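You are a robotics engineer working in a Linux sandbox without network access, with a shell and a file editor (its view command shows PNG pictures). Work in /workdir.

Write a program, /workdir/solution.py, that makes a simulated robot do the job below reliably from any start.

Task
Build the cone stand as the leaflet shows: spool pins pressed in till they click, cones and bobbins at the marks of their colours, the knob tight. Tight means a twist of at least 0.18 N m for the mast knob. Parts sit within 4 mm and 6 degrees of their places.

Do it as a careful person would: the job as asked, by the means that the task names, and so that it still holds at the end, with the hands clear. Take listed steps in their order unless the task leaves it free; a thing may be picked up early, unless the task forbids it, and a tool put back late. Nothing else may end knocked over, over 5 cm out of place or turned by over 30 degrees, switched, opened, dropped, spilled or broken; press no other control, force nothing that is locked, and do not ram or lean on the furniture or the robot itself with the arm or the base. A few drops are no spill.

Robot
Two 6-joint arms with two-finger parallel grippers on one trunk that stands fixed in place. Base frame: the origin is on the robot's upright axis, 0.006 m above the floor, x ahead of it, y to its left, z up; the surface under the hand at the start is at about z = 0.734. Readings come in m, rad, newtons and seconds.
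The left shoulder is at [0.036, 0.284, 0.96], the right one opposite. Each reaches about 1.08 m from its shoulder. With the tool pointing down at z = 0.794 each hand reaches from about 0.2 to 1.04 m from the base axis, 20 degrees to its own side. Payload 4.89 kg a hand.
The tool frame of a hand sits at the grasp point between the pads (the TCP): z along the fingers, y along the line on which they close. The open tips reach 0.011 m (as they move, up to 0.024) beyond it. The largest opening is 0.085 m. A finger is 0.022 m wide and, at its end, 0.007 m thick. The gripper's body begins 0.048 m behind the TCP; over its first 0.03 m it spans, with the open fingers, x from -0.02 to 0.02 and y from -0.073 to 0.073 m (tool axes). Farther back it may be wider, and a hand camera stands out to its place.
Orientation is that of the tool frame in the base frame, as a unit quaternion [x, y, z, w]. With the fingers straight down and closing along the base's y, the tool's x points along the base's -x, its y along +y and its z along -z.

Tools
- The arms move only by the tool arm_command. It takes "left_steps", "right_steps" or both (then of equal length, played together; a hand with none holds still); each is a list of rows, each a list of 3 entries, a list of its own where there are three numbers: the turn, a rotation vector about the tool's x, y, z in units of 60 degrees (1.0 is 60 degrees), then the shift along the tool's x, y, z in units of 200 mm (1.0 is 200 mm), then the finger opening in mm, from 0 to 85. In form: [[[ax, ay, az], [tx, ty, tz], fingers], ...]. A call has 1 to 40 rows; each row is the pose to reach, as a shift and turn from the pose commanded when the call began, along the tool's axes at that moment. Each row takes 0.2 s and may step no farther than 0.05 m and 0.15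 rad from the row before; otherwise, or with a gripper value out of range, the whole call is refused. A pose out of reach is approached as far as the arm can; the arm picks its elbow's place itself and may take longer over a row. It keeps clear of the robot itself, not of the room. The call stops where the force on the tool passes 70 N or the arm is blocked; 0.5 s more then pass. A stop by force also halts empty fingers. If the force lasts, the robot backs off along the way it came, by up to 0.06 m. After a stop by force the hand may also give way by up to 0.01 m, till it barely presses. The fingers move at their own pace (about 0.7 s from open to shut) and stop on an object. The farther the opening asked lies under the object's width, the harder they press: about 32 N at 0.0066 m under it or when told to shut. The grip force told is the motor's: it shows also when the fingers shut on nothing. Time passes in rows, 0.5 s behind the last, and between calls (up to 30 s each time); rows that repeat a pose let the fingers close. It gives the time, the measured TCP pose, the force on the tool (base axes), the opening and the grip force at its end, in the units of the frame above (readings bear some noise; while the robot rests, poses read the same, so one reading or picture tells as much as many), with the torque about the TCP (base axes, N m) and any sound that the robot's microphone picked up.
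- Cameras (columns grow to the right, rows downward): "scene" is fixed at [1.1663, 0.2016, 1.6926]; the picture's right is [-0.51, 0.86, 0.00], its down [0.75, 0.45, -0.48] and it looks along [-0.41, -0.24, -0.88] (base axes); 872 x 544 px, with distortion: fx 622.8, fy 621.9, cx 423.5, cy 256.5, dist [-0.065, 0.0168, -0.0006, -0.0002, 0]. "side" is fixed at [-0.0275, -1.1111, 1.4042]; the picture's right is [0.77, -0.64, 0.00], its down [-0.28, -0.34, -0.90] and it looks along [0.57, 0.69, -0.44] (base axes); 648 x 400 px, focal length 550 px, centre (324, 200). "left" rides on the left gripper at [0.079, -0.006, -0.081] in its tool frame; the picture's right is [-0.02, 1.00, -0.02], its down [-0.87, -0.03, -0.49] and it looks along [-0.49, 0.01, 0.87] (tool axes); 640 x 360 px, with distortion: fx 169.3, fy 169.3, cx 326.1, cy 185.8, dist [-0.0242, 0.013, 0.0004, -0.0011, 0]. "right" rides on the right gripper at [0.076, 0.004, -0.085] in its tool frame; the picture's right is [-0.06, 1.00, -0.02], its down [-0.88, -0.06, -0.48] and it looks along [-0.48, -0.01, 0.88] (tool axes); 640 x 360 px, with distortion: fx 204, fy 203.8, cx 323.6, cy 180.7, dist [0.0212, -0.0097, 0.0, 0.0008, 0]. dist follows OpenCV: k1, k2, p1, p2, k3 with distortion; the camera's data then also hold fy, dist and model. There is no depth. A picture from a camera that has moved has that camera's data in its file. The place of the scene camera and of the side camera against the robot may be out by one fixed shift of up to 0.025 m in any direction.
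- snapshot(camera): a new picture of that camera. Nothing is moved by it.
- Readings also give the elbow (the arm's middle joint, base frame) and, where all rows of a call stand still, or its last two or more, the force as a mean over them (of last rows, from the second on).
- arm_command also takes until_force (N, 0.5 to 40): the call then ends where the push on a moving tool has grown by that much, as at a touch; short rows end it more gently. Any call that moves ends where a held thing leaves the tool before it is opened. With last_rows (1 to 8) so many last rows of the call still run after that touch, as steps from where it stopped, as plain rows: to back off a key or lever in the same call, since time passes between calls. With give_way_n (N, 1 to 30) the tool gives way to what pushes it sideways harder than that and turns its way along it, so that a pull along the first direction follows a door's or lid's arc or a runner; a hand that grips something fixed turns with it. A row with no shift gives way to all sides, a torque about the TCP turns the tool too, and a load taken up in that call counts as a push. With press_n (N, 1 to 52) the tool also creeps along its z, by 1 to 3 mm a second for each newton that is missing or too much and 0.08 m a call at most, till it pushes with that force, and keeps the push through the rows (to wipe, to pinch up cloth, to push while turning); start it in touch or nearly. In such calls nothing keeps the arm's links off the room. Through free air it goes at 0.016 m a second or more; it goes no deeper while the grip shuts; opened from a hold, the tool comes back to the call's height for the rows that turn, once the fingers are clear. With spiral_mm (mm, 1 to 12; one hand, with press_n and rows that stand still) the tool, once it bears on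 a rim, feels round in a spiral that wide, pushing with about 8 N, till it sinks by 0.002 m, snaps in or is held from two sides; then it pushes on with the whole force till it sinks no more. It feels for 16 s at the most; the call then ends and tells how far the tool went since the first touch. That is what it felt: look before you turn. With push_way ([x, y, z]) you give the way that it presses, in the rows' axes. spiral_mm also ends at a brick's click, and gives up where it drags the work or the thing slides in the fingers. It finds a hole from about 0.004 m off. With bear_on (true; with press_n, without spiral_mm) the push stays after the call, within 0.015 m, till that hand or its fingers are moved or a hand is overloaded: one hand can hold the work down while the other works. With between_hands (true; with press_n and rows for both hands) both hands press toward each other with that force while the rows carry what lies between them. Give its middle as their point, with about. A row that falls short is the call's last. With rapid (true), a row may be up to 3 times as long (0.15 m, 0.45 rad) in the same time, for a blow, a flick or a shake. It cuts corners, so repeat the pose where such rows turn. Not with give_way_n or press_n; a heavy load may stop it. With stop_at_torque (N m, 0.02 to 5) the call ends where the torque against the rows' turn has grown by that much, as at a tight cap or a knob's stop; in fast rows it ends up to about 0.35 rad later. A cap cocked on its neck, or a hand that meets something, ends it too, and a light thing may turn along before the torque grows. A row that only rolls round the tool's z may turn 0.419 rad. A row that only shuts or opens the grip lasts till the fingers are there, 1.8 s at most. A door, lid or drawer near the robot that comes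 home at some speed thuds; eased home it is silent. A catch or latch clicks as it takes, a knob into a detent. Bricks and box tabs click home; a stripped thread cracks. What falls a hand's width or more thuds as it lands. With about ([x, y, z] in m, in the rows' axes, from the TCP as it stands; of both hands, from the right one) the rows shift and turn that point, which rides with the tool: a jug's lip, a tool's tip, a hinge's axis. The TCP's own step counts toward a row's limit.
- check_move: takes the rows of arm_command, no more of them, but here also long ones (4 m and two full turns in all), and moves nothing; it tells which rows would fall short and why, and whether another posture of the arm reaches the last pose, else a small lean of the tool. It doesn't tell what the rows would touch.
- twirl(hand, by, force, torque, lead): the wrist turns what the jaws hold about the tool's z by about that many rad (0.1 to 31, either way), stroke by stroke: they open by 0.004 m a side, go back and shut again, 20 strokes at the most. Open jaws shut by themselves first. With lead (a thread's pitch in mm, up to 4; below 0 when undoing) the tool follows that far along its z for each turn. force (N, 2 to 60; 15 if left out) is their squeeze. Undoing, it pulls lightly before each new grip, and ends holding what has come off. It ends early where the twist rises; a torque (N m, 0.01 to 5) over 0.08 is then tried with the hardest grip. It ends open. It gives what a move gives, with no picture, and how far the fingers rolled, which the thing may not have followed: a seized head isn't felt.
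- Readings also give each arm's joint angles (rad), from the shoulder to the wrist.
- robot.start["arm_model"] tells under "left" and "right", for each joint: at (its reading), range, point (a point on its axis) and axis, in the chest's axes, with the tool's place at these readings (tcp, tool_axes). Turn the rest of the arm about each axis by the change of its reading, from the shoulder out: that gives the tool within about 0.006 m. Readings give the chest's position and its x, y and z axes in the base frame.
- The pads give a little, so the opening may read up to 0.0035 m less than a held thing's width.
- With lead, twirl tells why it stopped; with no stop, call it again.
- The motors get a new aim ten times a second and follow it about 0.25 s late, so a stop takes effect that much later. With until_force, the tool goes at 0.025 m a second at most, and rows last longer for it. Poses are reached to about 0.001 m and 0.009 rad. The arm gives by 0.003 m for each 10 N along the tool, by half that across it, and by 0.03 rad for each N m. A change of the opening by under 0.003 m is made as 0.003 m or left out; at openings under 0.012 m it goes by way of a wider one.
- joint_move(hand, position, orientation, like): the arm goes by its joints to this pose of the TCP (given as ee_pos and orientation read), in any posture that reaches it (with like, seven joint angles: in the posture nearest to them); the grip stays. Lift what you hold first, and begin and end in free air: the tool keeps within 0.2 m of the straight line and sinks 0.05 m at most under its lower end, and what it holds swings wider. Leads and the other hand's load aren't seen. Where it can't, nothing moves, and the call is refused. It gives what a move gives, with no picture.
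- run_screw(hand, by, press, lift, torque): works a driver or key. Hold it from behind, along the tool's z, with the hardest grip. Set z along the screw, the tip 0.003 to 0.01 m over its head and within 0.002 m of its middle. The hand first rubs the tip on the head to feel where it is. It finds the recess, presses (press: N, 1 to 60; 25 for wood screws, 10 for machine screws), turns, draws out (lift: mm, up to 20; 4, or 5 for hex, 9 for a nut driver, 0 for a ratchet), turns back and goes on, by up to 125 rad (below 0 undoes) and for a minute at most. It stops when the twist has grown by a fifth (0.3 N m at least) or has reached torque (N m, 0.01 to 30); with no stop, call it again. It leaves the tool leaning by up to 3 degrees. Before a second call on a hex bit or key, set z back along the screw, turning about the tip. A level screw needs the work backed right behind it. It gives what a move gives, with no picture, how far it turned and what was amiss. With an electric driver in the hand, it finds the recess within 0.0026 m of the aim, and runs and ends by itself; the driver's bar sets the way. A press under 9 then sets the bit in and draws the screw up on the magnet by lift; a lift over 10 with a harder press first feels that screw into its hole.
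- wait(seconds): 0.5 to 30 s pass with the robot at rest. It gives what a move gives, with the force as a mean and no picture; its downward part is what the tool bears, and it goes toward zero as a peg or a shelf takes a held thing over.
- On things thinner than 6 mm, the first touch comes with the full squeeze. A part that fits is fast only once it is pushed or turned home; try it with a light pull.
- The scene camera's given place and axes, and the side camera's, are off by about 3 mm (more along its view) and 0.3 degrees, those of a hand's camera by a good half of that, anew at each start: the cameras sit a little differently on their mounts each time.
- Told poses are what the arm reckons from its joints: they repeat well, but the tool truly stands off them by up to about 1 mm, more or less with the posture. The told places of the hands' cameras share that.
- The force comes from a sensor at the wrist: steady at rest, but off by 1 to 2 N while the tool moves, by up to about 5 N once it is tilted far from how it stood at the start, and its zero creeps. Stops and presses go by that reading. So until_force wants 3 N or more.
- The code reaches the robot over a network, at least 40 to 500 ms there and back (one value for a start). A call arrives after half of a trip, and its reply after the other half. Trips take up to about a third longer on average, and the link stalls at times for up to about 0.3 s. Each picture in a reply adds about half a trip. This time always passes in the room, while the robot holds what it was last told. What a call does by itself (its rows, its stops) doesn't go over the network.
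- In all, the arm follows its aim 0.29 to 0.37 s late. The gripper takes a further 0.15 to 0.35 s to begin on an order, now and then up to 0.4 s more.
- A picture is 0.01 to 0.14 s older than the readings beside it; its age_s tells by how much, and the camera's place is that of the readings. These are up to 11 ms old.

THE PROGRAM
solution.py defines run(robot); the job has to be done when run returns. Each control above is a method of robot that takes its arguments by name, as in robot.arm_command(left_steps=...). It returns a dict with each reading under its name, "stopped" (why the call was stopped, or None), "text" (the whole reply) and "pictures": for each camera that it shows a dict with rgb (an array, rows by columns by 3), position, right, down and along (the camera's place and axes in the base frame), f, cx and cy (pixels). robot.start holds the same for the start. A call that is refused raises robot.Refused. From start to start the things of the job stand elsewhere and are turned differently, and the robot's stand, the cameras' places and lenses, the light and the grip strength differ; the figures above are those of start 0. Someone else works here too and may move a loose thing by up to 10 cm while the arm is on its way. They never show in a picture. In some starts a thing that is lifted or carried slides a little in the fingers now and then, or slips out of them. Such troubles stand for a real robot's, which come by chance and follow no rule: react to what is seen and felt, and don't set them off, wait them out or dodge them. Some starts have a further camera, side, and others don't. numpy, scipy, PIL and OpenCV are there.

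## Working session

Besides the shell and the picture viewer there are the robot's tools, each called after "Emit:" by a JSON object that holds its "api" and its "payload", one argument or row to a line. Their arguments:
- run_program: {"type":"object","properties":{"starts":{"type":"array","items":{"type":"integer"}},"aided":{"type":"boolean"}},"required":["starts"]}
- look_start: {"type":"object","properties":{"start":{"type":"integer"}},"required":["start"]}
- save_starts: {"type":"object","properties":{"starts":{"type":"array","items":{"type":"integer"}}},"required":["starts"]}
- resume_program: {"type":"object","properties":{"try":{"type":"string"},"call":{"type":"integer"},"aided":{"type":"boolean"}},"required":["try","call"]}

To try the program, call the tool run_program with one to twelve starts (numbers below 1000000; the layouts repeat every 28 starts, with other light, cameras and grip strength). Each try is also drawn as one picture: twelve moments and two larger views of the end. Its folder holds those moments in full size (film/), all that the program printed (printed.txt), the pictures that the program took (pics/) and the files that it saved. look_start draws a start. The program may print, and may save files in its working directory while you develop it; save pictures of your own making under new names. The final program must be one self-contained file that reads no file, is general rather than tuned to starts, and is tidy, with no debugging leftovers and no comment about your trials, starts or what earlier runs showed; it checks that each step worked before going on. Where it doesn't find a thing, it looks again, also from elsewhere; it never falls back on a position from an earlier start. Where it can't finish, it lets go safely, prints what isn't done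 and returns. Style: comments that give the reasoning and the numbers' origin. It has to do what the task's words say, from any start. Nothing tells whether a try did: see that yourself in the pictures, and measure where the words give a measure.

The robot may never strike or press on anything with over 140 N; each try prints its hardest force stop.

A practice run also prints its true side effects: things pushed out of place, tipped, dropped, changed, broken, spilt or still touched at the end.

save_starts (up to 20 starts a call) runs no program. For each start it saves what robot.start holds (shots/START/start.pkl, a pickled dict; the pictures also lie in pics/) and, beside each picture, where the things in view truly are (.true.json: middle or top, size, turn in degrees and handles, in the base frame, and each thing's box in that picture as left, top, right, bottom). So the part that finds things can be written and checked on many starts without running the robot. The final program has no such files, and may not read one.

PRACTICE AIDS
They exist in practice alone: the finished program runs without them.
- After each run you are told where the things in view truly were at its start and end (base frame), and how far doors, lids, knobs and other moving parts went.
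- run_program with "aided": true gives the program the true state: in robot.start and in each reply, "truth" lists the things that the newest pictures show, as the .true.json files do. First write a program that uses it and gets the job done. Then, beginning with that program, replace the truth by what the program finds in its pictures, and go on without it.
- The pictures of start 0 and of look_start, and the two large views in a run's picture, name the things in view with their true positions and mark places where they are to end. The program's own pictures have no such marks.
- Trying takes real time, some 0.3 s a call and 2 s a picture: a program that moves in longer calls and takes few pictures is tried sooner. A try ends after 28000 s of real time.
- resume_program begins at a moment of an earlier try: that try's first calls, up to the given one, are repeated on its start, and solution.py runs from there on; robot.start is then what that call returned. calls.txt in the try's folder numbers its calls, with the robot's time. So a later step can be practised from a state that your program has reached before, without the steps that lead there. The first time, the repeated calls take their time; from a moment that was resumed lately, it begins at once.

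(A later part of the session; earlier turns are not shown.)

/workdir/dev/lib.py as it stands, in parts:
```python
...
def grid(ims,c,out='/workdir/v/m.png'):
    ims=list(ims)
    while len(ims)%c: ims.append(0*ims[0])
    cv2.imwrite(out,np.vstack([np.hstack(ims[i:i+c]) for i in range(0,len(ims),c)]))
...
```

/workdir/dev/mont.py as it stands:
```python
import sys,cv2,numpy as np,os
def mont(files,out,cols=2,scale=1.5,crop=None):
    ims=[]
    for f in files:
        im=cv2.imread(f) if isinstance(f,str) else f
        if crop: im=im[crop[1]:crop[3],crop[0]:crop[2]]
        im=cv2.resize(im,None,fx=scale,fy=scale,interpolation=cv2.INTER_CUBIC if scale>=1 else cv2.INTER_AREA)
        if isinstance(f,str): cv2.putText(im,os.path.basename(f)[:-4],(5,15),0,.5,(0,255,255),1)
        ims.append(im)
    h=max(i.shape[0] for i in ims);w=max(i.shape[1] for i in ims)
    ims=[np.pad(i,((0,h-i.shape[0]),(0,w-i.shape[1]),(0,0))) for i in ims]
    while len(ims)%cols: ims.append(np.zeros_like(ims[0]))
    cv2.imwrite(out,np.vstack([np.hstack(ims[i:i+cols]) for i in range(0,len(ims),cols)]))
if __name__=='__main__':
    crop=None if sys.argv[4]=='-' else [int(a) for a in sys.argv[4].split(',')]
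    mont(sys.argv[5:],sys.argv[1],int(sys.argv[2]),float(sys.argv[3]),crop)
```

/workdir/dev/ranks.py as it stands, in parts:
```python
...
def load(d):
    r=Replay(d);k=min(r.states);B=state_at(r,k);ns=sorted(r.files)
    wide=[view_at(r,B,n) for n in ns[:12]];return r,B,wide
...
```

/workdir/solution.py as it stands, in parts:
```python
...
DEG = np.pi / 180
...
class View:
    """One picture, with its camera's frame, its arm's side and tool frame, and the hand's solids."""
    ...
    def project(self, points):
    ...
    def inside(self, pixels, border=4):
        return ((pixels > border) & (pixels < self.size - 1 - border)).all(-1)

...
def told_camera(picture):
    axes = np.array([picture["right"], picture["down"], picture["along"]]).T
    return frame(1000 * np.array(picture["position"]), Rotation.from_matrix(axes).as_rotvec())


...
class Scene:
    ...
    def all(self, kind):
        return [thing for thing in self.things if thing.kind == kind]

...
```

Emit:
{"api": "run_program", "payload": {
  "starts": [266,267,268,269,270,271,272,273,274,275]
}}

```text
start 266: the program ran to its end; ended at 1182 s after 478 calls; force stops 0; side effects: none; picture: runs/046_start266/film.png
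truly, at the start (base frame, m): cone stand foot middle [0.869, -0.184, 0.758], turned -104.0 degrees; cone holder middle [0.612, -0.559, 0.753], turned -178.0 degrees; thread cone middle [0.755, -0.077, 0.787], turned -122.0 degrees; cone holder middle [0.739, -0.614, 0.753], turned -146.0 degrees; thread cone middle [0.998, 0.061, 0.787], turned 175.0 degrees; cone holder middle [0.705, -0.482, 0.753], turned 169.0 degrees; thread cone middle [0.861, 0.13, 0.787], turned 108.0 degrees; cone holder middle [0.591, -0.281, 0.753], turned -135.0 degrees; thread cone middle [0.758, 0.146, 0.787], turned -70.0 degrees; wound bobbin middle [0.64, -0.169, 0.741], turned 108.0 degrees; wound bobbin middle [0.645, -0.259, 0.741], turned 117.0 degrees; guide mast middle [0.857, -0.569, 0.84], turned 69.0 degrees; thread guide bar middle [0.753, 0.351, 0.744], turned -55.0 degrees; spool pin middle [0.922, -0.404, 0.78], turned -169.0 degrees; spool pin middle [0.907, -0.444, 0.78], turned -173.0 degrees; spool pin middle [0.891, -0.483, 0.78], turned 125.0 degrees
truly, at the end (base frame, m): cone stand foot middle [0.869, -0.184, 0.758], turned -104.0 degrees; cone holder middle [0.877, -0.143, 0.785], turned -128.0 degrees; thread cone middle [0.897, -0.064, 0.823], turned 104.0 degrees; cone holder middle [0.856, -0.224, 0.785], turned -85.0 degrees; thread cone middle [0.876, -0.144, 0.823], turned -169.0 degrees; cone holder middle [0.836, -0.304, 0.785], turned -150.0 degrees; thread cone middle [0.856, -0.224, 0.823], turned 109.0 degrees; cone holder middle [0.898, -0.064, 0.785], turned -105.0 degrees; thread cone middle [0.836, -0.303, 0.823], turned -69.0 degrees; wound bobbin middle [0.833, -0.09, 0.756], turned 110.0 degrees; wound bobbin middle [0.793, -0.249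, 0.756], turned 104.0 degrees; guide mast middle [0.924, -0.198, 0.85], turned 75.0 degrees; thread guide bar middle [0.924, -0.198, 0.93], turned -104.0 degrees; spool pin middle [0.898, -0.063, 0.789], turned -57.0 degrees; spool pin middle [0.877, -0.143, 0.789], turned 134.0 degrees; spool pin middle [0.856, -0.223, 0.789], turned -122.0 degrees
Setback: the holder is not where it was
The cone stand is built.

start 267: the program ran to its end; ended at 1309 s after 520 calls; force stops 0; side effects: none; picture: runs/046_start267/film.png
truly, at the start (base frame, m): cone stand foot middle [0.843, -0.184, 0.764], turned -88.0 degrees; cone holder middle [0.645, -0.44, 0.759], turned 131.0 degrees; thread cone middle [0.747, 0.142, 0.793], turned 42.0 degrees; cone holder middle [0.817, -0.447, 0.759], turned -64.0 degrees; thread cone middle [0.707, -0.041, 0.793], turned -95.0 degrees; cone holder middle [0.611, -0.224, 0.759], turned -131.0 degrees; thread cone middle [0.629, 0.132, 0.793], turned 65.0 degrees; cone holder middle [0.669, -0.563, 0.759], turned 105.0 degrees; thread cone middle [0.831, 0.077, 0.793], turned -59.0 degrees; wound bobbin middle [0.681, -0.318, 0.747], turned -141.0 degrees; wound bobbin middle [0.614, -0.071, 0.747], turned 107.0 degrees; guide mast middle [0.936, -0.575, 0.845], turned 94.0 degrees; thread guide bar middle [0.862, 0.381, 0.747], turned -2.0 degrees; spool pin middle [0.925, -0.401, 0.786], turned -95.0 degrees; spool pin middle [0.928, -0.443, 0.786], turned -17.0 degrees; spool pin middle [0.93, -0.484, 0.786], turned -60.0 degrees
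truly, at the end (base frame, m): cone stand foot middle [0.843, -0.184, 0.764], turned -88.0 degrees; cone holder middle [0.839, -0.144, 0.791], turned -168.0 degrees; thread cone middle [0.836, -0.063, 0.829], turned 75.0 degrees; cone holder middle [0.841, -0.225, 0.791], turned -1.0 degrees; thread cone middle [0.839, -0.144, 0.829], turned -92.0 degrees; cone holder middle [0.836, -0.062, 0.791], turned -84.0 degrees; thread cone middle [0.842, -0.225, 0.829], turned 98.0 degrees; cone holder middle [0.844, -0.306, 0.791], turned 93.0 degrees; thread cone middle [0.844, -0.306, 0.829], turned 4.0 degrees; wound bobbin middle [0.783, -0.104, 0.762], turned -80.0 degrees; wound bobbin middle [0.79, -0.268, 0.762], turned 95.0 degrees; guide mast middle [0.899, -0.182, 0.855], turned 91.0 degrees; thread guide bar middle [0.899, -0.182, 0.934], turned -92.0 degrees; spool pin middle [0.845, -0.306, 0.795], turned -99.0 degrees; spool pin middle [0.842, -0.225, 0.795], turned -4.0 degrees; spool pin middle [0.839, -0.143, 0.795], turned 43.0 degrees
Setback: the pink bobbin is not where it was
Setback: the pin slipped out of the fingers
The cone stand is built.

start 268: the program ran to its end; ended at 1254 s after 443 calls; force stops 0; side effects: none; picture: runs/046_start268/film.png
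truly, at the start (base frame, m): cone stand foot middle [0.816, -0.085, 0.772], turned -96.0 degrees; cone holder middle [0.604, -0.53, 0.768], turned 126.0 degrees; thread cone middle [0.776, 0.271, 0.802], turned -94.0 degrees; cone holder middle [0.638, -0.169, 0.768], turned -28.0 degrees; thread cone middle [0.75, 0.131, 0.802], turned 127.0 degrees; cone holder middle [0.951, -0.243, 0.768], turned 171.0 degrees; thread cone middle [0.873, 0.243, 0.802], turned -112.0 degrees; cone holder middle [0.634, -0.325, 0.768], turned 29.0 degrees; thread cone middle [0.67, 0.188, 0.802], turned -172.0 degrees; wound bobbin middle [0.627, 0.136, 0.756], turned -173.0 degrees; wound bobbin middle [0.591, 0.019, 0.756], turned -114.0 degrees; guide mast middle [0.753, -0.473, 0.854], turned 53.0 degrees; thread guide bar middle [0.913, 0.432, 0.756], turned -173.0 degrees; spool pin middle [0.859, -0.333, 0.794], turned 64.0 degrees; spool pin middle [0.833, -0.367, 0.794], turned 106.0 degrees; spool pin middle [0.808, -0.4, 0.794], turned -90.0 degrees
truly, at the end (base frame, m): cone stand foot middle [0.816, -0.085, 0.772], turned -96.0 degrees; cone holder middle [0.801, -0.207, 0.799], turned -164.0 degrees; thread cone middle [0.827, 0.037, 0.837], turned -159.0 degrees; cone holder middle [0.817, -0.044, 0.799], turned -3.0 degrees; thread cone middle [0.817, -0.044, 0.837], turned 122.0 degrees; cone holder middle [0.827, 0.037, 0.799], turned -149.0 degrees; thread cone middle [0.809, -0.125, 0.837], turned -72.0 degrees; cone holder middle [0.81, -0.125, 0.799], turned 69.0 degrees; thread cone middle [0.801, -0.207, 0.837], turned -147.0 degrees; wound bobbin middle [0.768, 0.002, 0.77], turned -103.0 degrees; wound bobbin middle [0.752, -0.16, 0.77], turned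 -135.0 degrees; guide mast middle [0.872, -0.091, 0.863], turned -97.0 degrees; thread guide bar middle [0.872, -0.091, 0.943], turned 84.0 degrees; spool pin middle [0.818, -0.044, 0.803], turned 35.0 degrees; spool pin middle [0.826, 0.037, 0.803], turned -28.0 degrees; spool pin middle [0.801, -0.207, 0.803], turned 47.0 degrees
The cone stand is built.

start 269: the program ran to its end; ended at 1258 s after 472 calls; force stops 0; side effects: none; picture: runs/046_start269/film.png
truly, at the start (base frame, m): cone stand foot middle [0.825, -0.105, 0.762], turned -92.0 degrees; cone holder middle [0.666, -0.277, 0.757], turned 44.0 degrees; thread cone middle [0.76, 0.121, 0.789], turned 178.0 degrees; cone holder middle [0.625, -0.474, 0.757], turned 95.0 degrees; thread cone middle [0.674, 0.144, 0.789], turned -77.0 degrees; cone holder middle [0.71, -0.331, 0.757], turned 155.0 degrees; thread cone middle [0.956, 0.084, 0.789], turned -20.0 degrees; cone holder middle [0.761, -0.458, 0.757], turned 172.0 degrees; thread cone middle [0.84, 0.144, 0.789], turned 30.0 degrees; wound bobbin middle [0.617, -0.06, 0.746], turned -8.0 degrees; wound bobbin middle [0.734, 0.037, 0.746], turned 5.0 degrees; guide mast middle [0.937, -0.459, 0.838], turned 89.0 degrees; thread guide bar middle [0.935, 0.332, 0.746], turned -39.0 degrees; spool pin middle [0.939, -0.296, 0.782], turned 30.0 degrees; spool pin middle [0.939, -0.335, 0.782], turned -101.0 degrees; spool pin middle [0.938, -0.374, 0.782], turned 137.0 degrees
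truly, at the end (base frame, m): cone stand foot middle [0.825, -0.105, 0.762], turned -92.0 degrees; cone holder middle [0.826, 0.009, 0.787], turned 87.0 degrees; thread cone middle [0.826, 0.009, 0.822], turned 176.0 degrees; cone holder middle [0.823, -0.143, 0.787], turned 152.0 degrees; thread cone middle [0.824, -0.067, 0.822], turned -49.0 degrees; cone holder middle [0.824, -0.067, 0.787], turned -146.0 degrees; thread cone middle [0.823, -0.143, 0.822], turned -36.0 degrees; cone holder middle [0.82, -0.219, 0.787], turned -129.0 degrees; thread cone middle [0.82, -0.219, 0.822], turned 119.0 degrees; wound bobbin middle [0.775, -0.028, 0.76], turned 6.0 degrees; wound bobbin middle [0.77, -0.179, 0.76], turned 49.0 degrees; guide mast middle [0.878, -0.107, 0.846], turned 87.0 degrees; thread guide bar middle [0.878, -0.107, 0.921], turned -92.0 degrees; spool pin middle [0.822, -0.143, 0.791], turned 44.0 degrees; spool pin middle [0.82, -0.219, 0.791], turned -102.0 degrees; spool pin middle [0.826, 0.009, 0.791], turned -119.0 degrees
Setback: the bar slipped out of the fingers
The cone stand is built.

start 270: the program ran to its end; ended at 1121 s after 443 calls; force stops 0; side effects: none; picture: runs/046_start270/film.png
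truly, at the start (base frame, m): cone stand foot middle [0.835, -0.125, 0.763], turned -91.0 degrees; cone holder middle [0.848, -0.333, 0.759], turned 145.0 degrees; thread cone middle [0.743, 0.096, 0.792], turned -21.0 degrees; cone holder middle [0.745, -0.504, 0.759], turned 136.0 degrees; thread cone middle [0.875, 0.113, 0.792], turned -102.0 degrees; cone holder middle [0.659, -0.182, 0.759], turned -89.0 degrees; thread cone middle [0.643, 0.148, 0.792], turned -104.0 degrees; cone holder middle [1.025, -0.384, 0.759], turned -40.0 degrees; thread cone middle [0.844, 0.2, 0.792], turned -86.0 degrees; wound bobbin middle [0.634, -0.075, 0.747], turned -154.0 degrees; wound bobbin middle [0.679, -0.265, 0.747], turned 32.0 degrees; guide mast middle [0.918, -0.508, 0.844], turned 81.0 degrees; thread guide bar middle [0.709, 0.302, 0.76], turned 18.0 degrees; spool pin middle [0.946, -0.337, 0.785], turned 124.0 degrees; spool pin middle [0.94, -0.378, 0.785], turned -9.0 degrees; spool pin middle [0.933, -0.419, 0.785], turned 117.0 degrees
truly, at the end (base frame, m): cone stand foot middle [0.835, -0.125, 0.763], turned -91.0 degrees; cone holder middle [0.833, -0.084, 0.79], turned -140.0 degrees; thread cone middle [0.834, -0.003, 0.828], turned -22.0 degrees; cone holder middle [0.832, -0.165, 0.79], turned -164.0 degrees; thread cone middle [0.833, -0.084, 0.828], turned -132.0 degrees; cone holder middle [0.831, -0.246, 0.79], turned -135.0 degrees; thread cone middle [0.832, -0.165, 0.828], turned -75.0 degrees; cone holder middle [0.834, -0.003, 0.79], turned 34.0 degrees; thread cone middle [0.831, -0.246, 0.828], turned 4.0 degrees; wound bobbin middle [0.78, -0.043, 0.761], turned -154.0 degrees; wound bobbin middle [0.777, -0.205, 0.761],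 turned 63.0 degrees; guide mast middle [0.89, -0.125, 0.854], turned 88.0 degrees; thread guide bar middle [0.891, -0.126, 0.933], turned 87.0 degrees; spool pin middle [0.834, -0.003, 0.794], turned 148.0 degrees; spool pin middle [0.832, -0.165, 0.794], turned -75.0 degrees; spool pin middle [0.831, -0.246, 0.794], turned -134.0 degrees
The cone stand is built.

start 271: the program ran to its end; ended at 1816 s after 617 calls; force stops 0; side effects: none; picture: runs/046_start271/film.png
truly, at the start (base frame, m): cone stand foot middle [0.903, -0.084, 0.756], turned -88.0 degrees; cone holder middle [0.752, -0.189, 0.752], turned 122.0 degrees; thread cone middle [0.761, 0.062, 0.784], turned -123.0 degrees; cone holder middle [0.65, -0.41, 0.752], turned 179.0 degrees; thread cone middle [0.873, 0.181, 0.784], turned 95.0 degrees; cone holder middle [1.004, -0.437, 0.752], turned -1.0 degrees; thread cone middle [0.693, 0.159, 0.784], turned -146.0 degrees; cone holder middle [0.83, -0.601, 0.752], turned -24.0 degrees; thread cone middle [0.988, 0.165, 0.784], turned -98.0 degrees; wound bobbin middle [0.77, -0.01, 0.741], turned 29.0 degrees; wound bobbin middle [0.734, -0.081, 0.741], turned -177.0 degrees; guide mast middle [0.8, -0.458, 0.833], turned 115.0 degrees; thread guide bar middle [0.625, 0.012, 0.741], turned -100.0 degrees; spool pin middle [0.79, -0.303, 0.777], turned -88.0 degrees; spool pin middle [0.797, -0.342, 0.777], turned 114.0 degrees; spool pin middle [0.804, -0.38, 0.777], turned 129.0 degrees
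truly, at the end (base frame, m): cone stand foot middle [0.875, -0.113, 0.756], turned -97.0 degrees; cone holder middle [0.887, 0.003, 0.781], turned -95.0 degrees; thread cone middle [0.886, 0.002, 0.817], turned -129.0 degrees; cone holder middle [0.878, -0.075, 0.781], turned 68.0 degrees; thread cone middle [0.878, -0.075, 0.817], turned -152.0 degrees; cone holder middle [0.859, -0.226, 0.781], turned 55.0 degrees; thread cone middle [0.868, -0.151, 0.817], turned -122.0 degrees; cone holder middle [0.868, -0.15, 0.781], turned 47.0 degrees; thread cone middle [0.858, -0.226, 0.817], turned -90.0 degrees; wound bobbin middle [0.832, -0.03, 0.754], turned -37.0 degrees; wound bobbin middle [0.814, -0.182, 0.754], turned 164.0 degrees; guide mast middle [0.928, -0.119, 0.842], turned -98.0 degrees; thread guide bar middle [0.928, -0.119, 0.917], turned 82.0 degrees; spool pin middle [0.887, 0.003, 0.786], turned 61.0 degrees; spool pin middle [0.877, -0.075, 0.785], turned -99.0 degrees; spool pin middle [0.868, -0.15, 0.785], turned -158.0 degrees
Setback: the holder slipped out of the fingers
Setback: the blue cone slipped out of the fingers
Setback: the bar slipped out of the fingers
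The cone stand is built.

start 272: the program ran to its end; ended at 1359 s after 477 calls; force stops 0; side effects: none; picture: runs/046_start272/film.png
truly, at the start (base frame, m): cone stand foot middle [0.806, -0.087, 0.768], turned -108.0 degrees; cone holder middle [0.876, -0.598, 0.764], turned -62.0 degrees; thread cone middle [0.827, 0.14, 0.797], turned -156.0 degrees; cone holder middle [0.581, -0.354, 0.764], turned -11.0 degrees; thread cone middle [0.682, 0.197, 0.797], turned 129.0 degrees; cone holder middle [1.014, -0.33, 0.764], turned -61.0 degrees; thread cone middle [0.917, 0.118, 0.797], turned -66.0 degrees; cone holder middle [0.743, -0.404, 0.764], turned -115.0 degrees; thread cone middle [0.777, 0.224, 0.797], turned 66.0 degrees; wound bobbin middle [0.63, -0.026, 0.752], turned 56.0 degrees; wound bobbin middle [0.656, -0.076, 0.752], turned -95.0 degrees; guide mast middle [0.813, -0.498, 0.848], turned 83.0 degrees; thread guide bar middle [0.815, 0.339, 0.757], turned 145.0 degrees; spool pin middle [0.834, -0.328, 0.789], turned 87.0 degrees; spool pin middle [0.829, -0.369, 0.789], turned -152.0 degrees; spool pin middle [0.824, -0.41, 0.789], turned 76.0 degrees
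truly, at the end (base frame, m): cone stand foot middle [0.806, -0.087, 0.768], turned -108.0 degrees; cone holder middle [0.767, -0.202, 0.794], turned -19.0 degrees; thread cone middle [0.84, 0.028, 0.832], turned -158.0 degrees; cone holder middle [0.792, -0.124, 0.794], turned 17.0 degrees; thread cone middle [0.815, -0.049, 0.832], turned 142.0 degrees; cone holder middle [0.816, -0.049, 0.794], turned -79.0 degrees; thread cone middle [0.791, -0.124, 0.832], turned -127.0 degrees; cone holder middle [0.84, 0.028, 0.794], turned -73.0 degrees; thread cone middle [0.767, -0.201, 0.832], turned -101.0 degrees; wound bobbin middle [0.777, 0.006, 0.766], turned 69.0 degrees; wound bobbin middle [0.728, -0.147, 0.766], turned -98.0 degrees; guide mast middle [0.858, -0.104, 0.857], turned 71.0 degrees; thread guide bar middle [0.858, -0.104, 0.936], turned 68.0 degrees; spool pin middle [0.767, -0.201, 0.799], turned 17.0 degrees; spool pin middle [0.816, -0.048, 0.799], turned 136.0 degrees; spool pin middle [0.84, 0.028, 0.799], turned -160.0 degrees
The cone stand is built.

start 273: the program ran to its end; ended at 1171 s after 435 calls; force stops 0; side effects: none; picture: runs/046_start273/film.png
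truly, at the start (base frame, m): cone stand foot middle [0.871, -0.201, 0.753], turned -128.0 degrees; cone holder middle [0.66, -0.116, 0.748], turned 160.0 degrees; thread cone middle [0.993, -0.005, 0.78], turned 27.0 degrees; cone holder middle [0.767, -0.517, 0.748], turned 174.0 degrees; thread cone middle [0.81, 0.066, 0.78], turned -78.0 degrees; cone holder middle [0.722, -0.336, 0.748], turned -60.0 degrees; thread cone middle [0.711, 0.129, 0.78], turned -86.0 degrees; cone holder middle [0.639, -0.418, 0.748], turned -99.0 degrees; thread cone middle [0.909, 0.108, 0.78], turned -139.0 degrees; wound bobbin middle [0.658, -0.249, 0.737], turned 176.0 degrees; wound bobbin middle [0.648, -0.001, 0.737], turned 144.0 degrees; guide mast middle [0.845, -0.577, 0.829], turned 63.0 degrees; thread guide bar middle [0.957, 0.287, 0.743], turned 74.0 degrees; spool pin middle [0.92, -0.431, 0.773], turned -72.0 degrees; spool pin middle [0.902, -0.466, 0.773], turned -81.0 degrees; spool pin middle [0.884, -0.501, 0.773], turned -3.0 degrees
truly, at the end (base frame, m): cone stand foot middle [0.871, -0.201, 0.753], turned -128.0 degrees; cone holder middle [0.94, -0.109, 0.778], turned 152.0 degrees; thread cone middle [0.94, -0.109, 0.814], turned 65.0 degrees; cone holder middle [0.845, -0.229, 0.778], turned -165.0 degrees; thread cone middle [0.893, -0.17, 0.814], turned -86.0 degrees; cone holder middle [0.893, -0.169, 0.778], turned -53.0 degrees; thread cone middle [0.845, -0.229, 0.814], turned -94.0 degrees; cone holder middle [0.798, -0.289, 0.778], turned -74.0 degrees; thread cone middle [0.798, -0.289, 0.814], turned 34.0 degrees; wound bobbin middle [0.876, -0.108, 0.751], turned -176.0 degrees; wound bobbin middle [0.781, -0.228, 0.751], turned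 121.0 degrees; guide mast middle [0.912, -0.233, 0.838], turned 50.0 degrees; thread guide bar middle [0.913, -0.233, 0.913], turned 48.0 degrees; spool pin middle [0.94, -0.109, 0.782], turned 67.0 degrees; spool pin middle [0.799, -0.289, 0.782], turned -137.0 degrees; spool pin middle [0.846, -0.229, 0.782], turned 120.0 degrees
The cone stand is built.

start 274: the program ran to its end; ended at 1105 s after 457 calls; force stops 0; side effects: none; picture: runs/046_start274/film.png
truly, at the start (base frame, m): cone stand foot middle [0.846, -0.135, 0.766], turned -93.0 degrees; cone holder middle [0.796, -0.548, 0.761], turned 21.0 degrees; thread cone middle [0.831, 0.106, 0.795], turned 118.0 degrees; cone holder middle [0.655, -0.614, 0.761], turned -158.0 degrees; thread cone middle [0.822, 0.182, 0.795], turned 60.0 degrees; cone holder middle [0.711, -0.401, 0.761], turned -116.0 degrees; thread cone middle [0.689, 0.139, 0.795], turned -84.0 degrees; cone holder middle [0.808, -0.642, 0.761], turned 122.0 degrees; thread cone middle [0.955, 0.142, 0.795], turned -80.0 degrees; wound bobbin middle [0.657, -0.207, 0.749], turned 148.0 degrees; wound bobbin middle [0.632, -0.119, 0.749], turned 128.0 degrees; guide mast middle [0.885, -0.544, 0.847], turned 66.0 degrees; thread guide bar middle [0.782, 0.333, 0.755], turned -39.0 degrees; spool pin middle [0.956, -0.385, 0.787], turned -78.0 degrees; spool pin middle [0.939, -0.423, 0.787], turned 147.0 degrees; spool pin middle [0.922, -0.461, 0.787], turned 21.0 degrees
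truly, at the end (base frame, m): cone stand foot middle [0.846, -0.135, 0.766], turned -93.0 degrees; cone holder middle [0.846, -0.095, 0.792], turned 78.0 degrees; thread cone middle [0.852, -0.013, 0.83], turned -79.0 degrees; cone holder middle [0.851, -0.013, 0.792], turned -86.0 degrees; thread cone middle [0.846, -0.095, 0.83], turned 162.0 degrees; cone holder middle [0.841, -0.175, 0.792], turned -59.0 degrees; thread cone middle [0.841, -0.175, 0.83], turned -56.0 degrees; cone holder middle [0.836, -0.256, 0.792], turned 120.0 degrees; thread cone middle [0.836, -0.256, 0.83], turned -128.0 degrees; wound bobbin middle [0.795, -0.051, 0.764], turned 161.0 degrees; wound bobbin middle [0.785, -0.213, 0.764], turned 123.0 degrees; guide mast middle [0.902, -0.138, 0.856], turned 86.0 degrees; thread guide bar middle [0.902, -0.138, 0.936], turned -95.0 degrees; spool pin middle [0.836, -0.257, 0.796], turned -72.0 degrees; spool pin middle [0.851, -0.013, 0.796], turned -87.0 degrees; spool pin middle [0.841, -0.175, 0.796], turned 147.0 degrees
The cone stand is built.

start 275: the program ran to its end; ended at 1069 s after 436 calls; force stops 0; side effects: none; picture: runs/046_start275/film.png
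truly, at the start (base frame, m): cone stand foot middle [0.813, -0.221, 0.76], turned 80.0 degrees; cone holder middle [0.826, -0.567, 0.755], turned -93.0 degrees; thread cone middle [0.876, 0.108, 0.789], turned 15.0 degrees; cone holder middle [0.792, -0.654, 0.755], turned 140.0 degrees; thread cone middle [0.682, 0.041, 0.789], turned -108.0 degrees; cone holder middle [0.678, -0.437, 0.755], turned 140.0 degrees; thread cone middle [0.951, -0.013, 0.789], turned 98.0 degrees; cone holder middle [0.943, -0.231, 0.755], turned 173.0 degrees; thread cone middle [0.828, 0.024, 0.789], turned -109.0 degrees; wound bobbin middle [0.663, -0.101, 0.743], turned -112.0 degrees; wound bobbin middle [0.658, -0.139, 0.743], turned -36.0 degrees; guide mast middle [0.94, -0.549, 0.842], turned 99.0 degrees; thread guide bar middle [0.736, 0.274, 0.746], turned 121.0 degrees; spool pin middle [0.913, -0.374, 0.781], turned -73.0 degrees; spool pin middle [0.919, -0.416, 0.781], turned 131.0 degrees; spool pin middle [0.926, -0.458, 0.781], turned 56.0 degrees
truly, at the end (base frame, m): cone stand foot middle [0.813, -0.221, 0.76], turned 80.0 degrees; cone holder middle [0.822, -0.181, 0.787], turned -42.0 degrees; thread cone middle [0.794, -0.343, 0.825], turned 95.0 degrees; cone holder middle [0.808, -0.262, 0.787], turned -156.0 degrees; thread cone middle [0.807, -0.261, 0.825], turned -87.0 degrees; cone holder middle [0.794, -0.343, 0.787], turned 176.0 degrees; thread cone middle [0.823, -0.181, 0.825], turned -151.0 degrees; cone holder middle [0.836, -0.099, 0.787], turned -150.0 degrees; thread cone middle [0.836, -0.099, 0.825], turned -103.0 degrees; wound bobbin middle [0.856, -0.312, 0.757], turned -167.0 degrees; wound bobbin middle [0.884, -0.149, 0.757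], turned -45.0 degrees; guide mast middle [0.757, -0.211, 0.852], turned -101.0 degrees; thread guide bar middle [0.757, -0.211, 0.933], turned -102.0 degrees; spool pin middle [0.795, -0.343, 0.791], turned -76.0 degrees; spool pin middle [0.837, -0.099, 0.791], turned -128.0 degrees; spool pin middle [0.809, -0.262, 0.791], turned 142.0 degrees
Setback: the holder is not where it was
The cone stand is built.
```

```bash
cd /workdir; cat dev/endpics.py; cat dev/endcheck.py | head -40; ls runs/046_start266 runs/046_start266/film; tail -32 runs/046_start266/calls.txt | cut -c1-220
```

```text
exec(open('/workdir/dev/lib.py').read())
import json
run=sys.argv[1];ims=[]
for a in sys.argv[2:]:
    s,x,y,z=a.split(',');P=np.array([float(x),float(y),float(z)])
    fs=sorted(glob.glob(f'/workdir/runs/{run}_start{s}/pics/*.png'),key=lambda f:int(os.path.basename(f).split('_')[0]))[-12:];V=[]
    for f in fs:
        p=json.load(open(f[:-4]+'.json'));p=p.get('camera',p) if 'position' not in p else p;p['rgb']=cv2.imread(f)[:,:,::-1];V.append(View(p,told_camera(p)))
    v=min(V,key=lambda v:norm((v.eye-P+(120,0,0))[:2]*(1.5,1)));u=v.project(P+(20,0,50)).astype(int)
    im=cv2.warpAffine(v.rgb[:,:,::-1].copy(),np.array([[-1.7,0,230+1.7*u[0]],[0,-1.7,165+1.7*u[1]]]),(460,290),flags=cv2.INTER_CUBIC)
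    im=(255*(im/255)**.7).astype(np.uint8);cv2.putText(im,s,(4,282),0,.6,(0,0,255),2);ims.append(im)
grid(ims,4)
# measures the bar's and knob's final pose in the last picture; montage of the last film frames
exec(open('/workdir/dev/lib.py').read())
for d in [d for g in sys.argv[1:] for d in sorted(glob.glob('/workdir/runs/'+g)) if os.path.exists(d+'/rec.pkl') and 'TIGHT True' in open(d+'/log.txt').read()]:
    r=Replay(os.path.basename(d));B=state_at(r,9999);S=B.scene;v=view_at(r,B,max(r.files));bar,=S.all('bar')
    x=S.sight(bar,[v],(1,1,1,.06,.01,.01));x=S.sight(bar,[v],(1,1,1,.02,.01,.01),x.frame);o=inv(bar.frame)@x.frame
    print(d.split('start')[1],'yaw %.1f tilt %.1f m%.2f'%(heading(o)/DEG,tilt(o)/DEG,x.merit),o[:3,3].round(1),'s%.2f'%S.scale,''.join(c[0] for c in B.marks['cone']),B.marks['bobbin'][0])
runs/046_start266:
calls.txt
film
film.png
pics
printed.txt
solution.py

runs/046_start266/film:
00_0s.png
01_28s.png
02_98s.png
03_159s.png
04_199s.png
05_251s.png
06_358s.png
07_475s.png
08_598s.png
09_740s.png
10_1020s.png
11_1182s.png
447 1132.2 s arm_command
448 1132.3 s snapshot
449 1137.3 s arm_command
450 1139.7 s arm_command
451 1141.5 s arm_command
452 1141.6 s snapshot
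453 1144.0 s arm_command
454 1144.0 s snapshot
455 1146.4 s arm_command
456 1146.5 s snapshot
457 1149.6 s arm_command
458 1149.7 s snapshot
459 1152.0 s arm_command
460 1152.1 s snapshot
461 1154.5 s arm_command
462 1154.5 s snapshot
463 1158.1 s arm_command
464 1160.7 s arm_command
465 1162.3 s arm_command
466 1162.4 s snapshot
467 1164.8 s arm_command
468 1164.8 s snapshot
469 1167.2 s arm_command
470 1167.2 s snapshot
471 1170.6 s arm_command
472 1170.7 s snapshot
473 1173.0 s arm_command
474 1173.1 s snapshot
475 1175.5 s arm_command
476 1175.5 s snapshot
477 1180.8 s arm_command
478 1182.3 s arm_command
```

```bash
cd /workdir && python dev/endpics.py 046 266,869,-184,758 267,843,-184,764 268,816,-85,772 269,825,-105,762 270,835,-125,763 271,875,-113,756 272,806,-87,768 273,871,-201,753 274,846,-135,766 275,813,-221,760; cmp solution.py runs/046_start266/solution.py && echo same
```

```text
same
```

View /workdir/v/m.png

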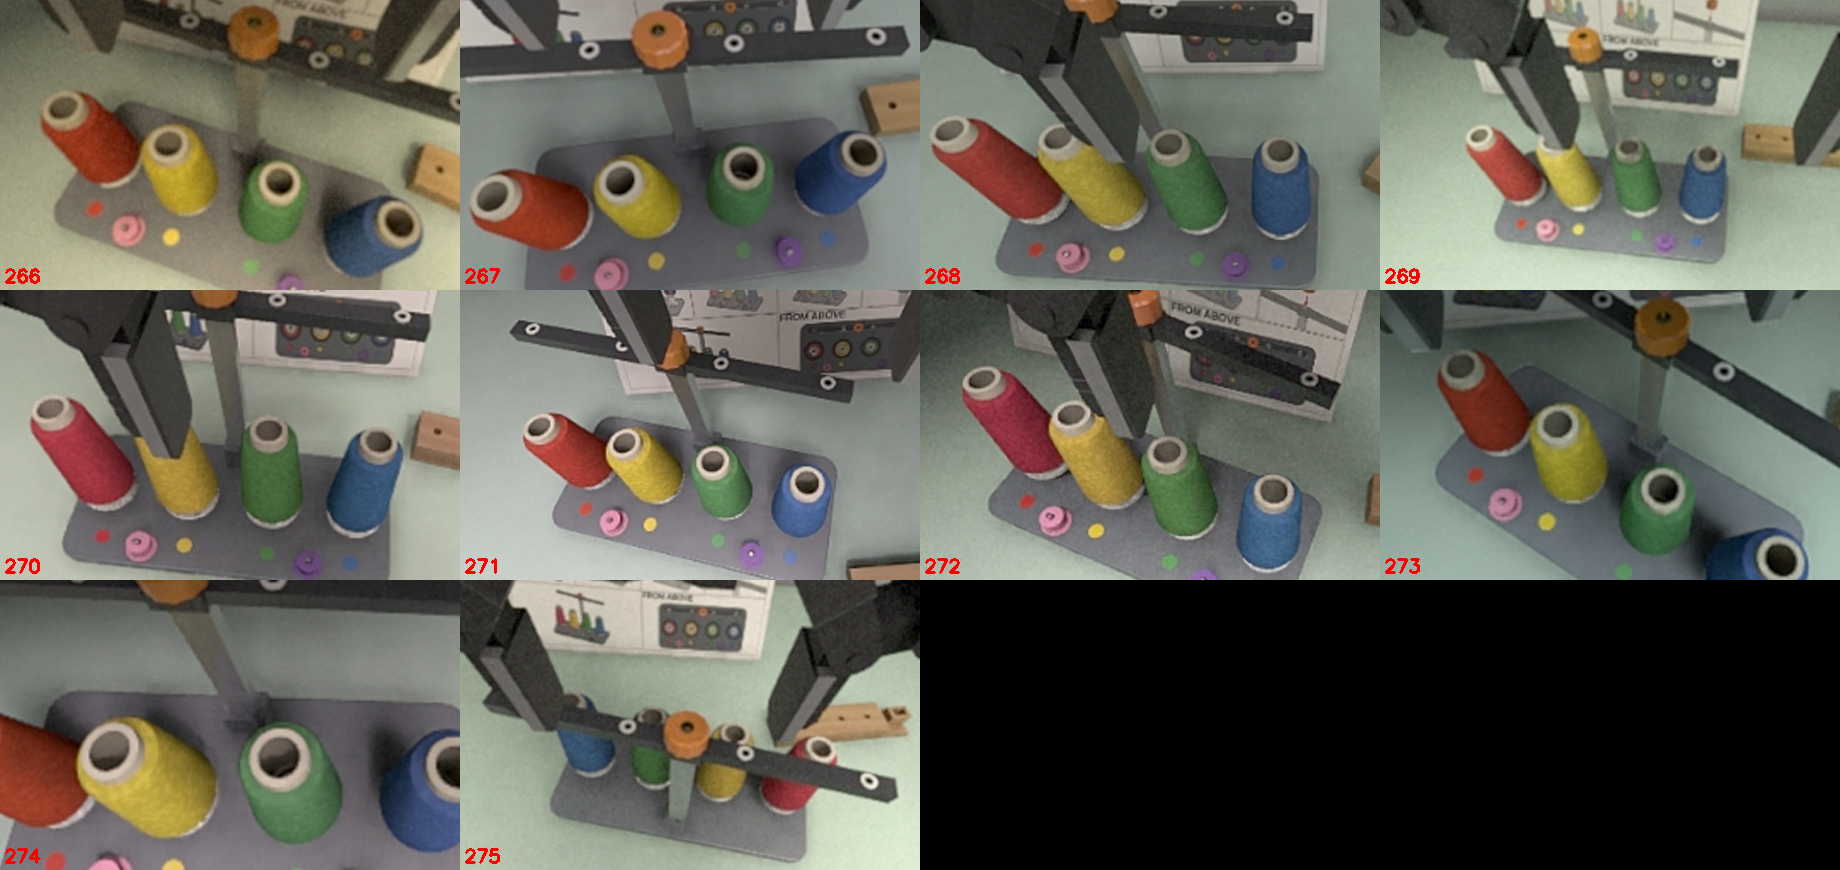

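```bash
cd /workdir && cat > /tmp/p.py <<'E'
exec(open('/workdir/dev/lib.py').read())
ims=[]
for s,P,yaw in ((266,(869,-184,758),-104),(272,(806,-87,768),-108),(273,(871,-201,753),-128),(274,(846,-135,766),-93),(275,(813,-221,760),80)):
    P=np.array(P,float);d=np.array([np.cos((yaw-90)*DEG),np.sin((yaw-90)*DEG),0]);a=np.array([np.cos(yaw*DEG),np.sin(yaw*DEG),0])
    fs=sorted(glob.glob(f'/workdir/runs/046_start{s}/pics/*.png'),key=lambda f:int(os.path.basename(f).split('_')[0]))[-12:];V=[]
    for f in fs:
        p=json.load(open(f[:-4]+'.json'));p['rgb']=cv2.imread(f)[:,:,::-1];V.append(View(p,told_camera(p)))
    V=[v for v in V if v.inside(v.project(np.array([P+55*d+100*a,P+55*d-100*a]))).all()]
    for v in sorted(V,key=lambda v:norm((v.eye-P-200*d)[:2]))[:2]:
        u=v.project(P+(0,0,20)).astype(int);k=1.5
        im=cv2.warpAffine(v.rgb[:,:,::-1].copy(),np.array([[-k,0,200+k*u[0]],[0,-k,140+k*u[1]]]),(400,280),flags=cv2.INTER_CUBIC)
        im=(255*(im/255)**.7).astype(np.uint8);cv2.putText(im,str(s),(4,272),0,.6,(0,0,255),2);ims.append(im)
ims.append(cv2.resize(cv2.imread(sorted(glob.glob('/workdir/runs/046_start275/film/*'))[-1]),(400,280),interpolation=cv2.INTER_AREA))
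grid(ims,4)
E
python /tmp/p.py; sed -n 1,40p solution.py; grep -n -i "start [0-9]\|trial\|earlier run\|open(\|pickle\|truth\|debug" solution.py; grep -n "print(" solution.py; grep -n "def tighten" -A45 solution.py
```

```text
"""Builds the cone stand in the leaflet's order.

Bobbins, spool pins, cone holders, cones, mast, guide bar, knob.

Every thing has a small model of convex solids and edges. The models are matched
to the hand cameras' pictures to find the things, to see how a part sits in the
fingers and to check its seat, and they make the height map in which grips and
paths are planned. Lengths are in mm, angles in rad and forces in N; frames are
4 x 4 matrices.
"""
import contextlib
import copy
import itertools
from collections import namedtuple
from functools import cached_property, lru_cache

import cv2
import numpy as np
from numpy.linalg import inv, norm
from scipy import fft, ndimage
from scipy.optimize import linear_sum_assignment
from scipy.spatial import ConvexHull
from scipy.spatial.transform import Rotation

UP = np.array([0.0, 0.0, 1.0])
DEG = np.pi / 180


class Setback(Exception):
    """A step did not work out; after a new look it may be tried again."""


class Jam(Setback):
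    """There is no way to the hand's goal, or for the held part into its seat."""


class Bump(Setback):
    """The arm has met something on a way that was taken to be clear."""


526:    def agreement(self, trials=None):
527:        """For each trial set of values and each point: 1 on an edge of the right direction, 0 on none."""
529:        if trials is not None:
530:            pixels = pixels + np.tensordot(trials - self.values, self.by_value, (1, 2))
573:            trials = best[dice.integers(len(best), size=250)] + dice.normal(size=(250, len(spread))) * spread * roam * width
574:            trials = np.vstack([best, trials])
575:            merit = np.hstack([trace.agreement(trials) for trace in traces]).mean(1)
576:            best = trials[np.argsort(0.004 * ((trials / spread) ** 2).sum(1) - merit)[:6]]
2385:                print("Setback:", reason)
2438:            print("Stopped:", repr(trouble))
2439:    print("Not done: " + ", ".join(builder.undone()) if builder.undone() else "The cone stand is built.")
2356:    def tighten(self):
2357-        """Screws the knob down; True if it is felt to be tight and seen to be down on the bar."""
2358-        scene, seat = self.scene, self.scene.seats[-1]
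2359-        relief = Relief(scene, [each.part for each in scene.seats[-3:]])
2360-        # The pads stay 2.5 mm higher than on the table, so that they never rub on the bar.
2361-        arm, grip, stroke = knob_stroke(relief, self.arms, grips_of("knob", scene.scale), seat.frame(2.5))
2362-        middle = stroke[len(stroke) // 2]
2363-        self.travel(arm, raised(middle, 20 + HOVER))
2364-        arm.fingers(grip.opening)
2365-        self.confirm(seat, self.glance(arm))
2366-        self.insist_on_known()
2367-        blocked = arm.feel([raised(middle, 25)], middle, 7, 5)
2368-        tight = not blocked and Twister(arm, grip, stroke, seat.frame()[:3, 3]).run_down()
2369-        arm.lift(20 + HOVER)
2370-        seat.part.frame = seat.frame(0 if tight else seat.proud / 2)
2371-        if self.confirm(seat, self.glance(arm)) > 3 or not tight:
2372-            raise Setback("the knob does not get tight")
2373-        seat.clinch()
2374-        return True
2375-
2376-    def keep_at(self, step, tries):
2377-        """Repeats a step till it is done; after a setback the next try begins with a new look."""
2378-        reason = "the step does not come to an end"
2379-        for _ in range(tries):
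2380-            try:
2381-                if step():
2382-                    return
2383-            except Setback as setback:
2384-                reason = str(setback)
2385-                print("Setback:", reason)
2386-                if isinstance(setback, Bump):
2387-                    # All things are checked before the next try. What two such checks miss is not pushed against again.
2388-                    self.scene.suspect, self.bumps = True, self.bumps + 1
2389-                    if self.bumps > 2:
2390-                        break
2391-        raise Setback(reason)
2392-
2393-    def build(self):
2394-        self.keep_at(self.survey, 3)
2395-        for kind in ENTRIES:
2396-            # The foot is drawn near while it is light, and once the holders are out of its way.
2397-            if kind == "cone":
2398-                self.keep_at(self.draw_foot_near, 3)
2399-            # The cones are checked while no bar is over them; the new pictures also show up a mast or bar that falls.
2400-            if kind == "mast":
2401-                self.keep_at(lambda: self.advance() and self.inspect(), 10)
```

View /workdir/v/m.png

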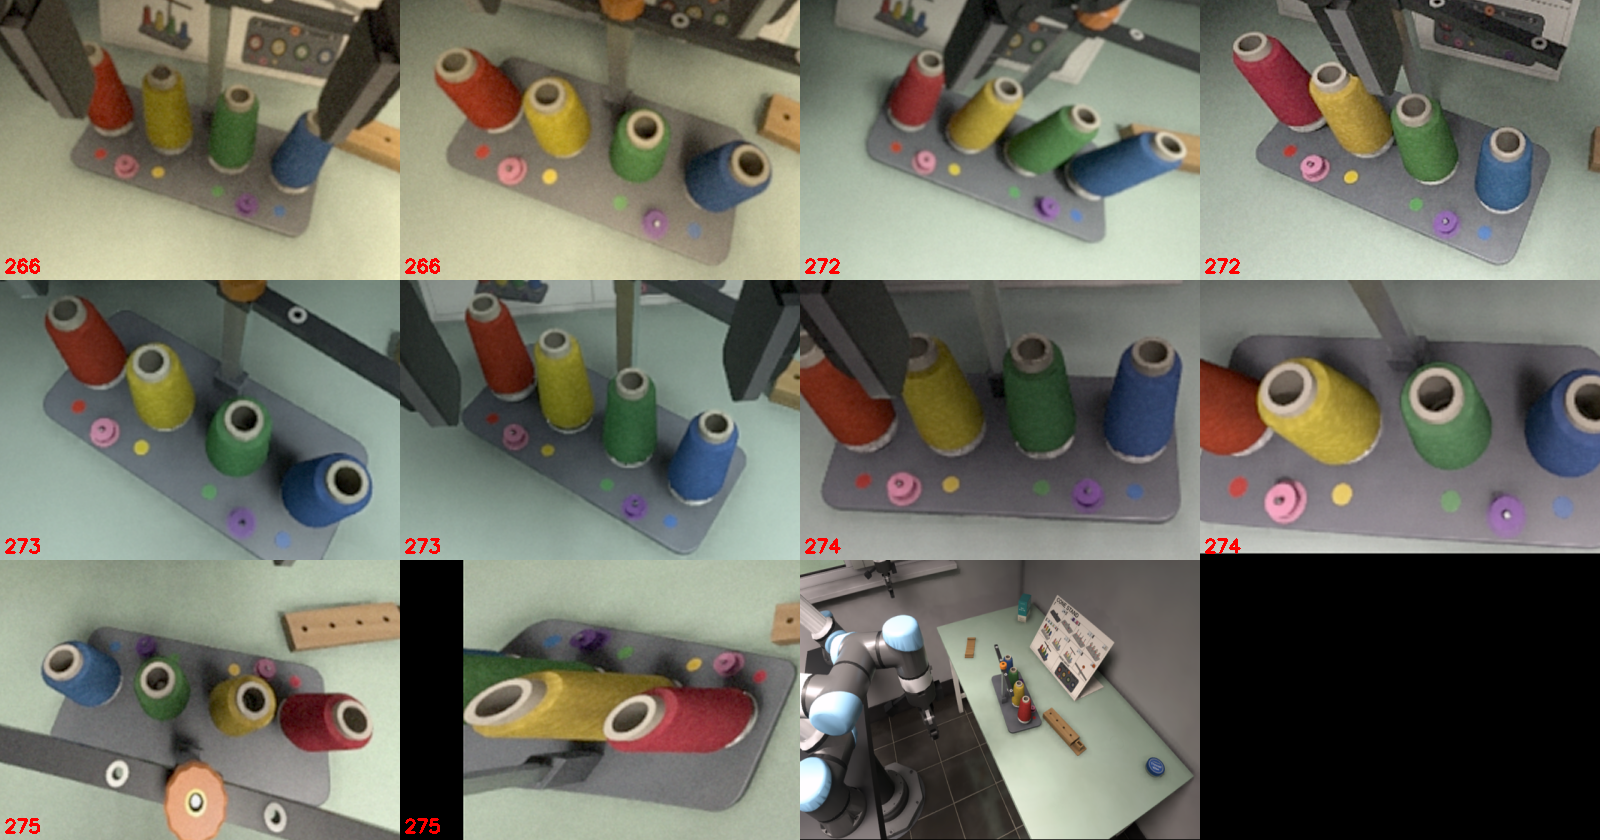

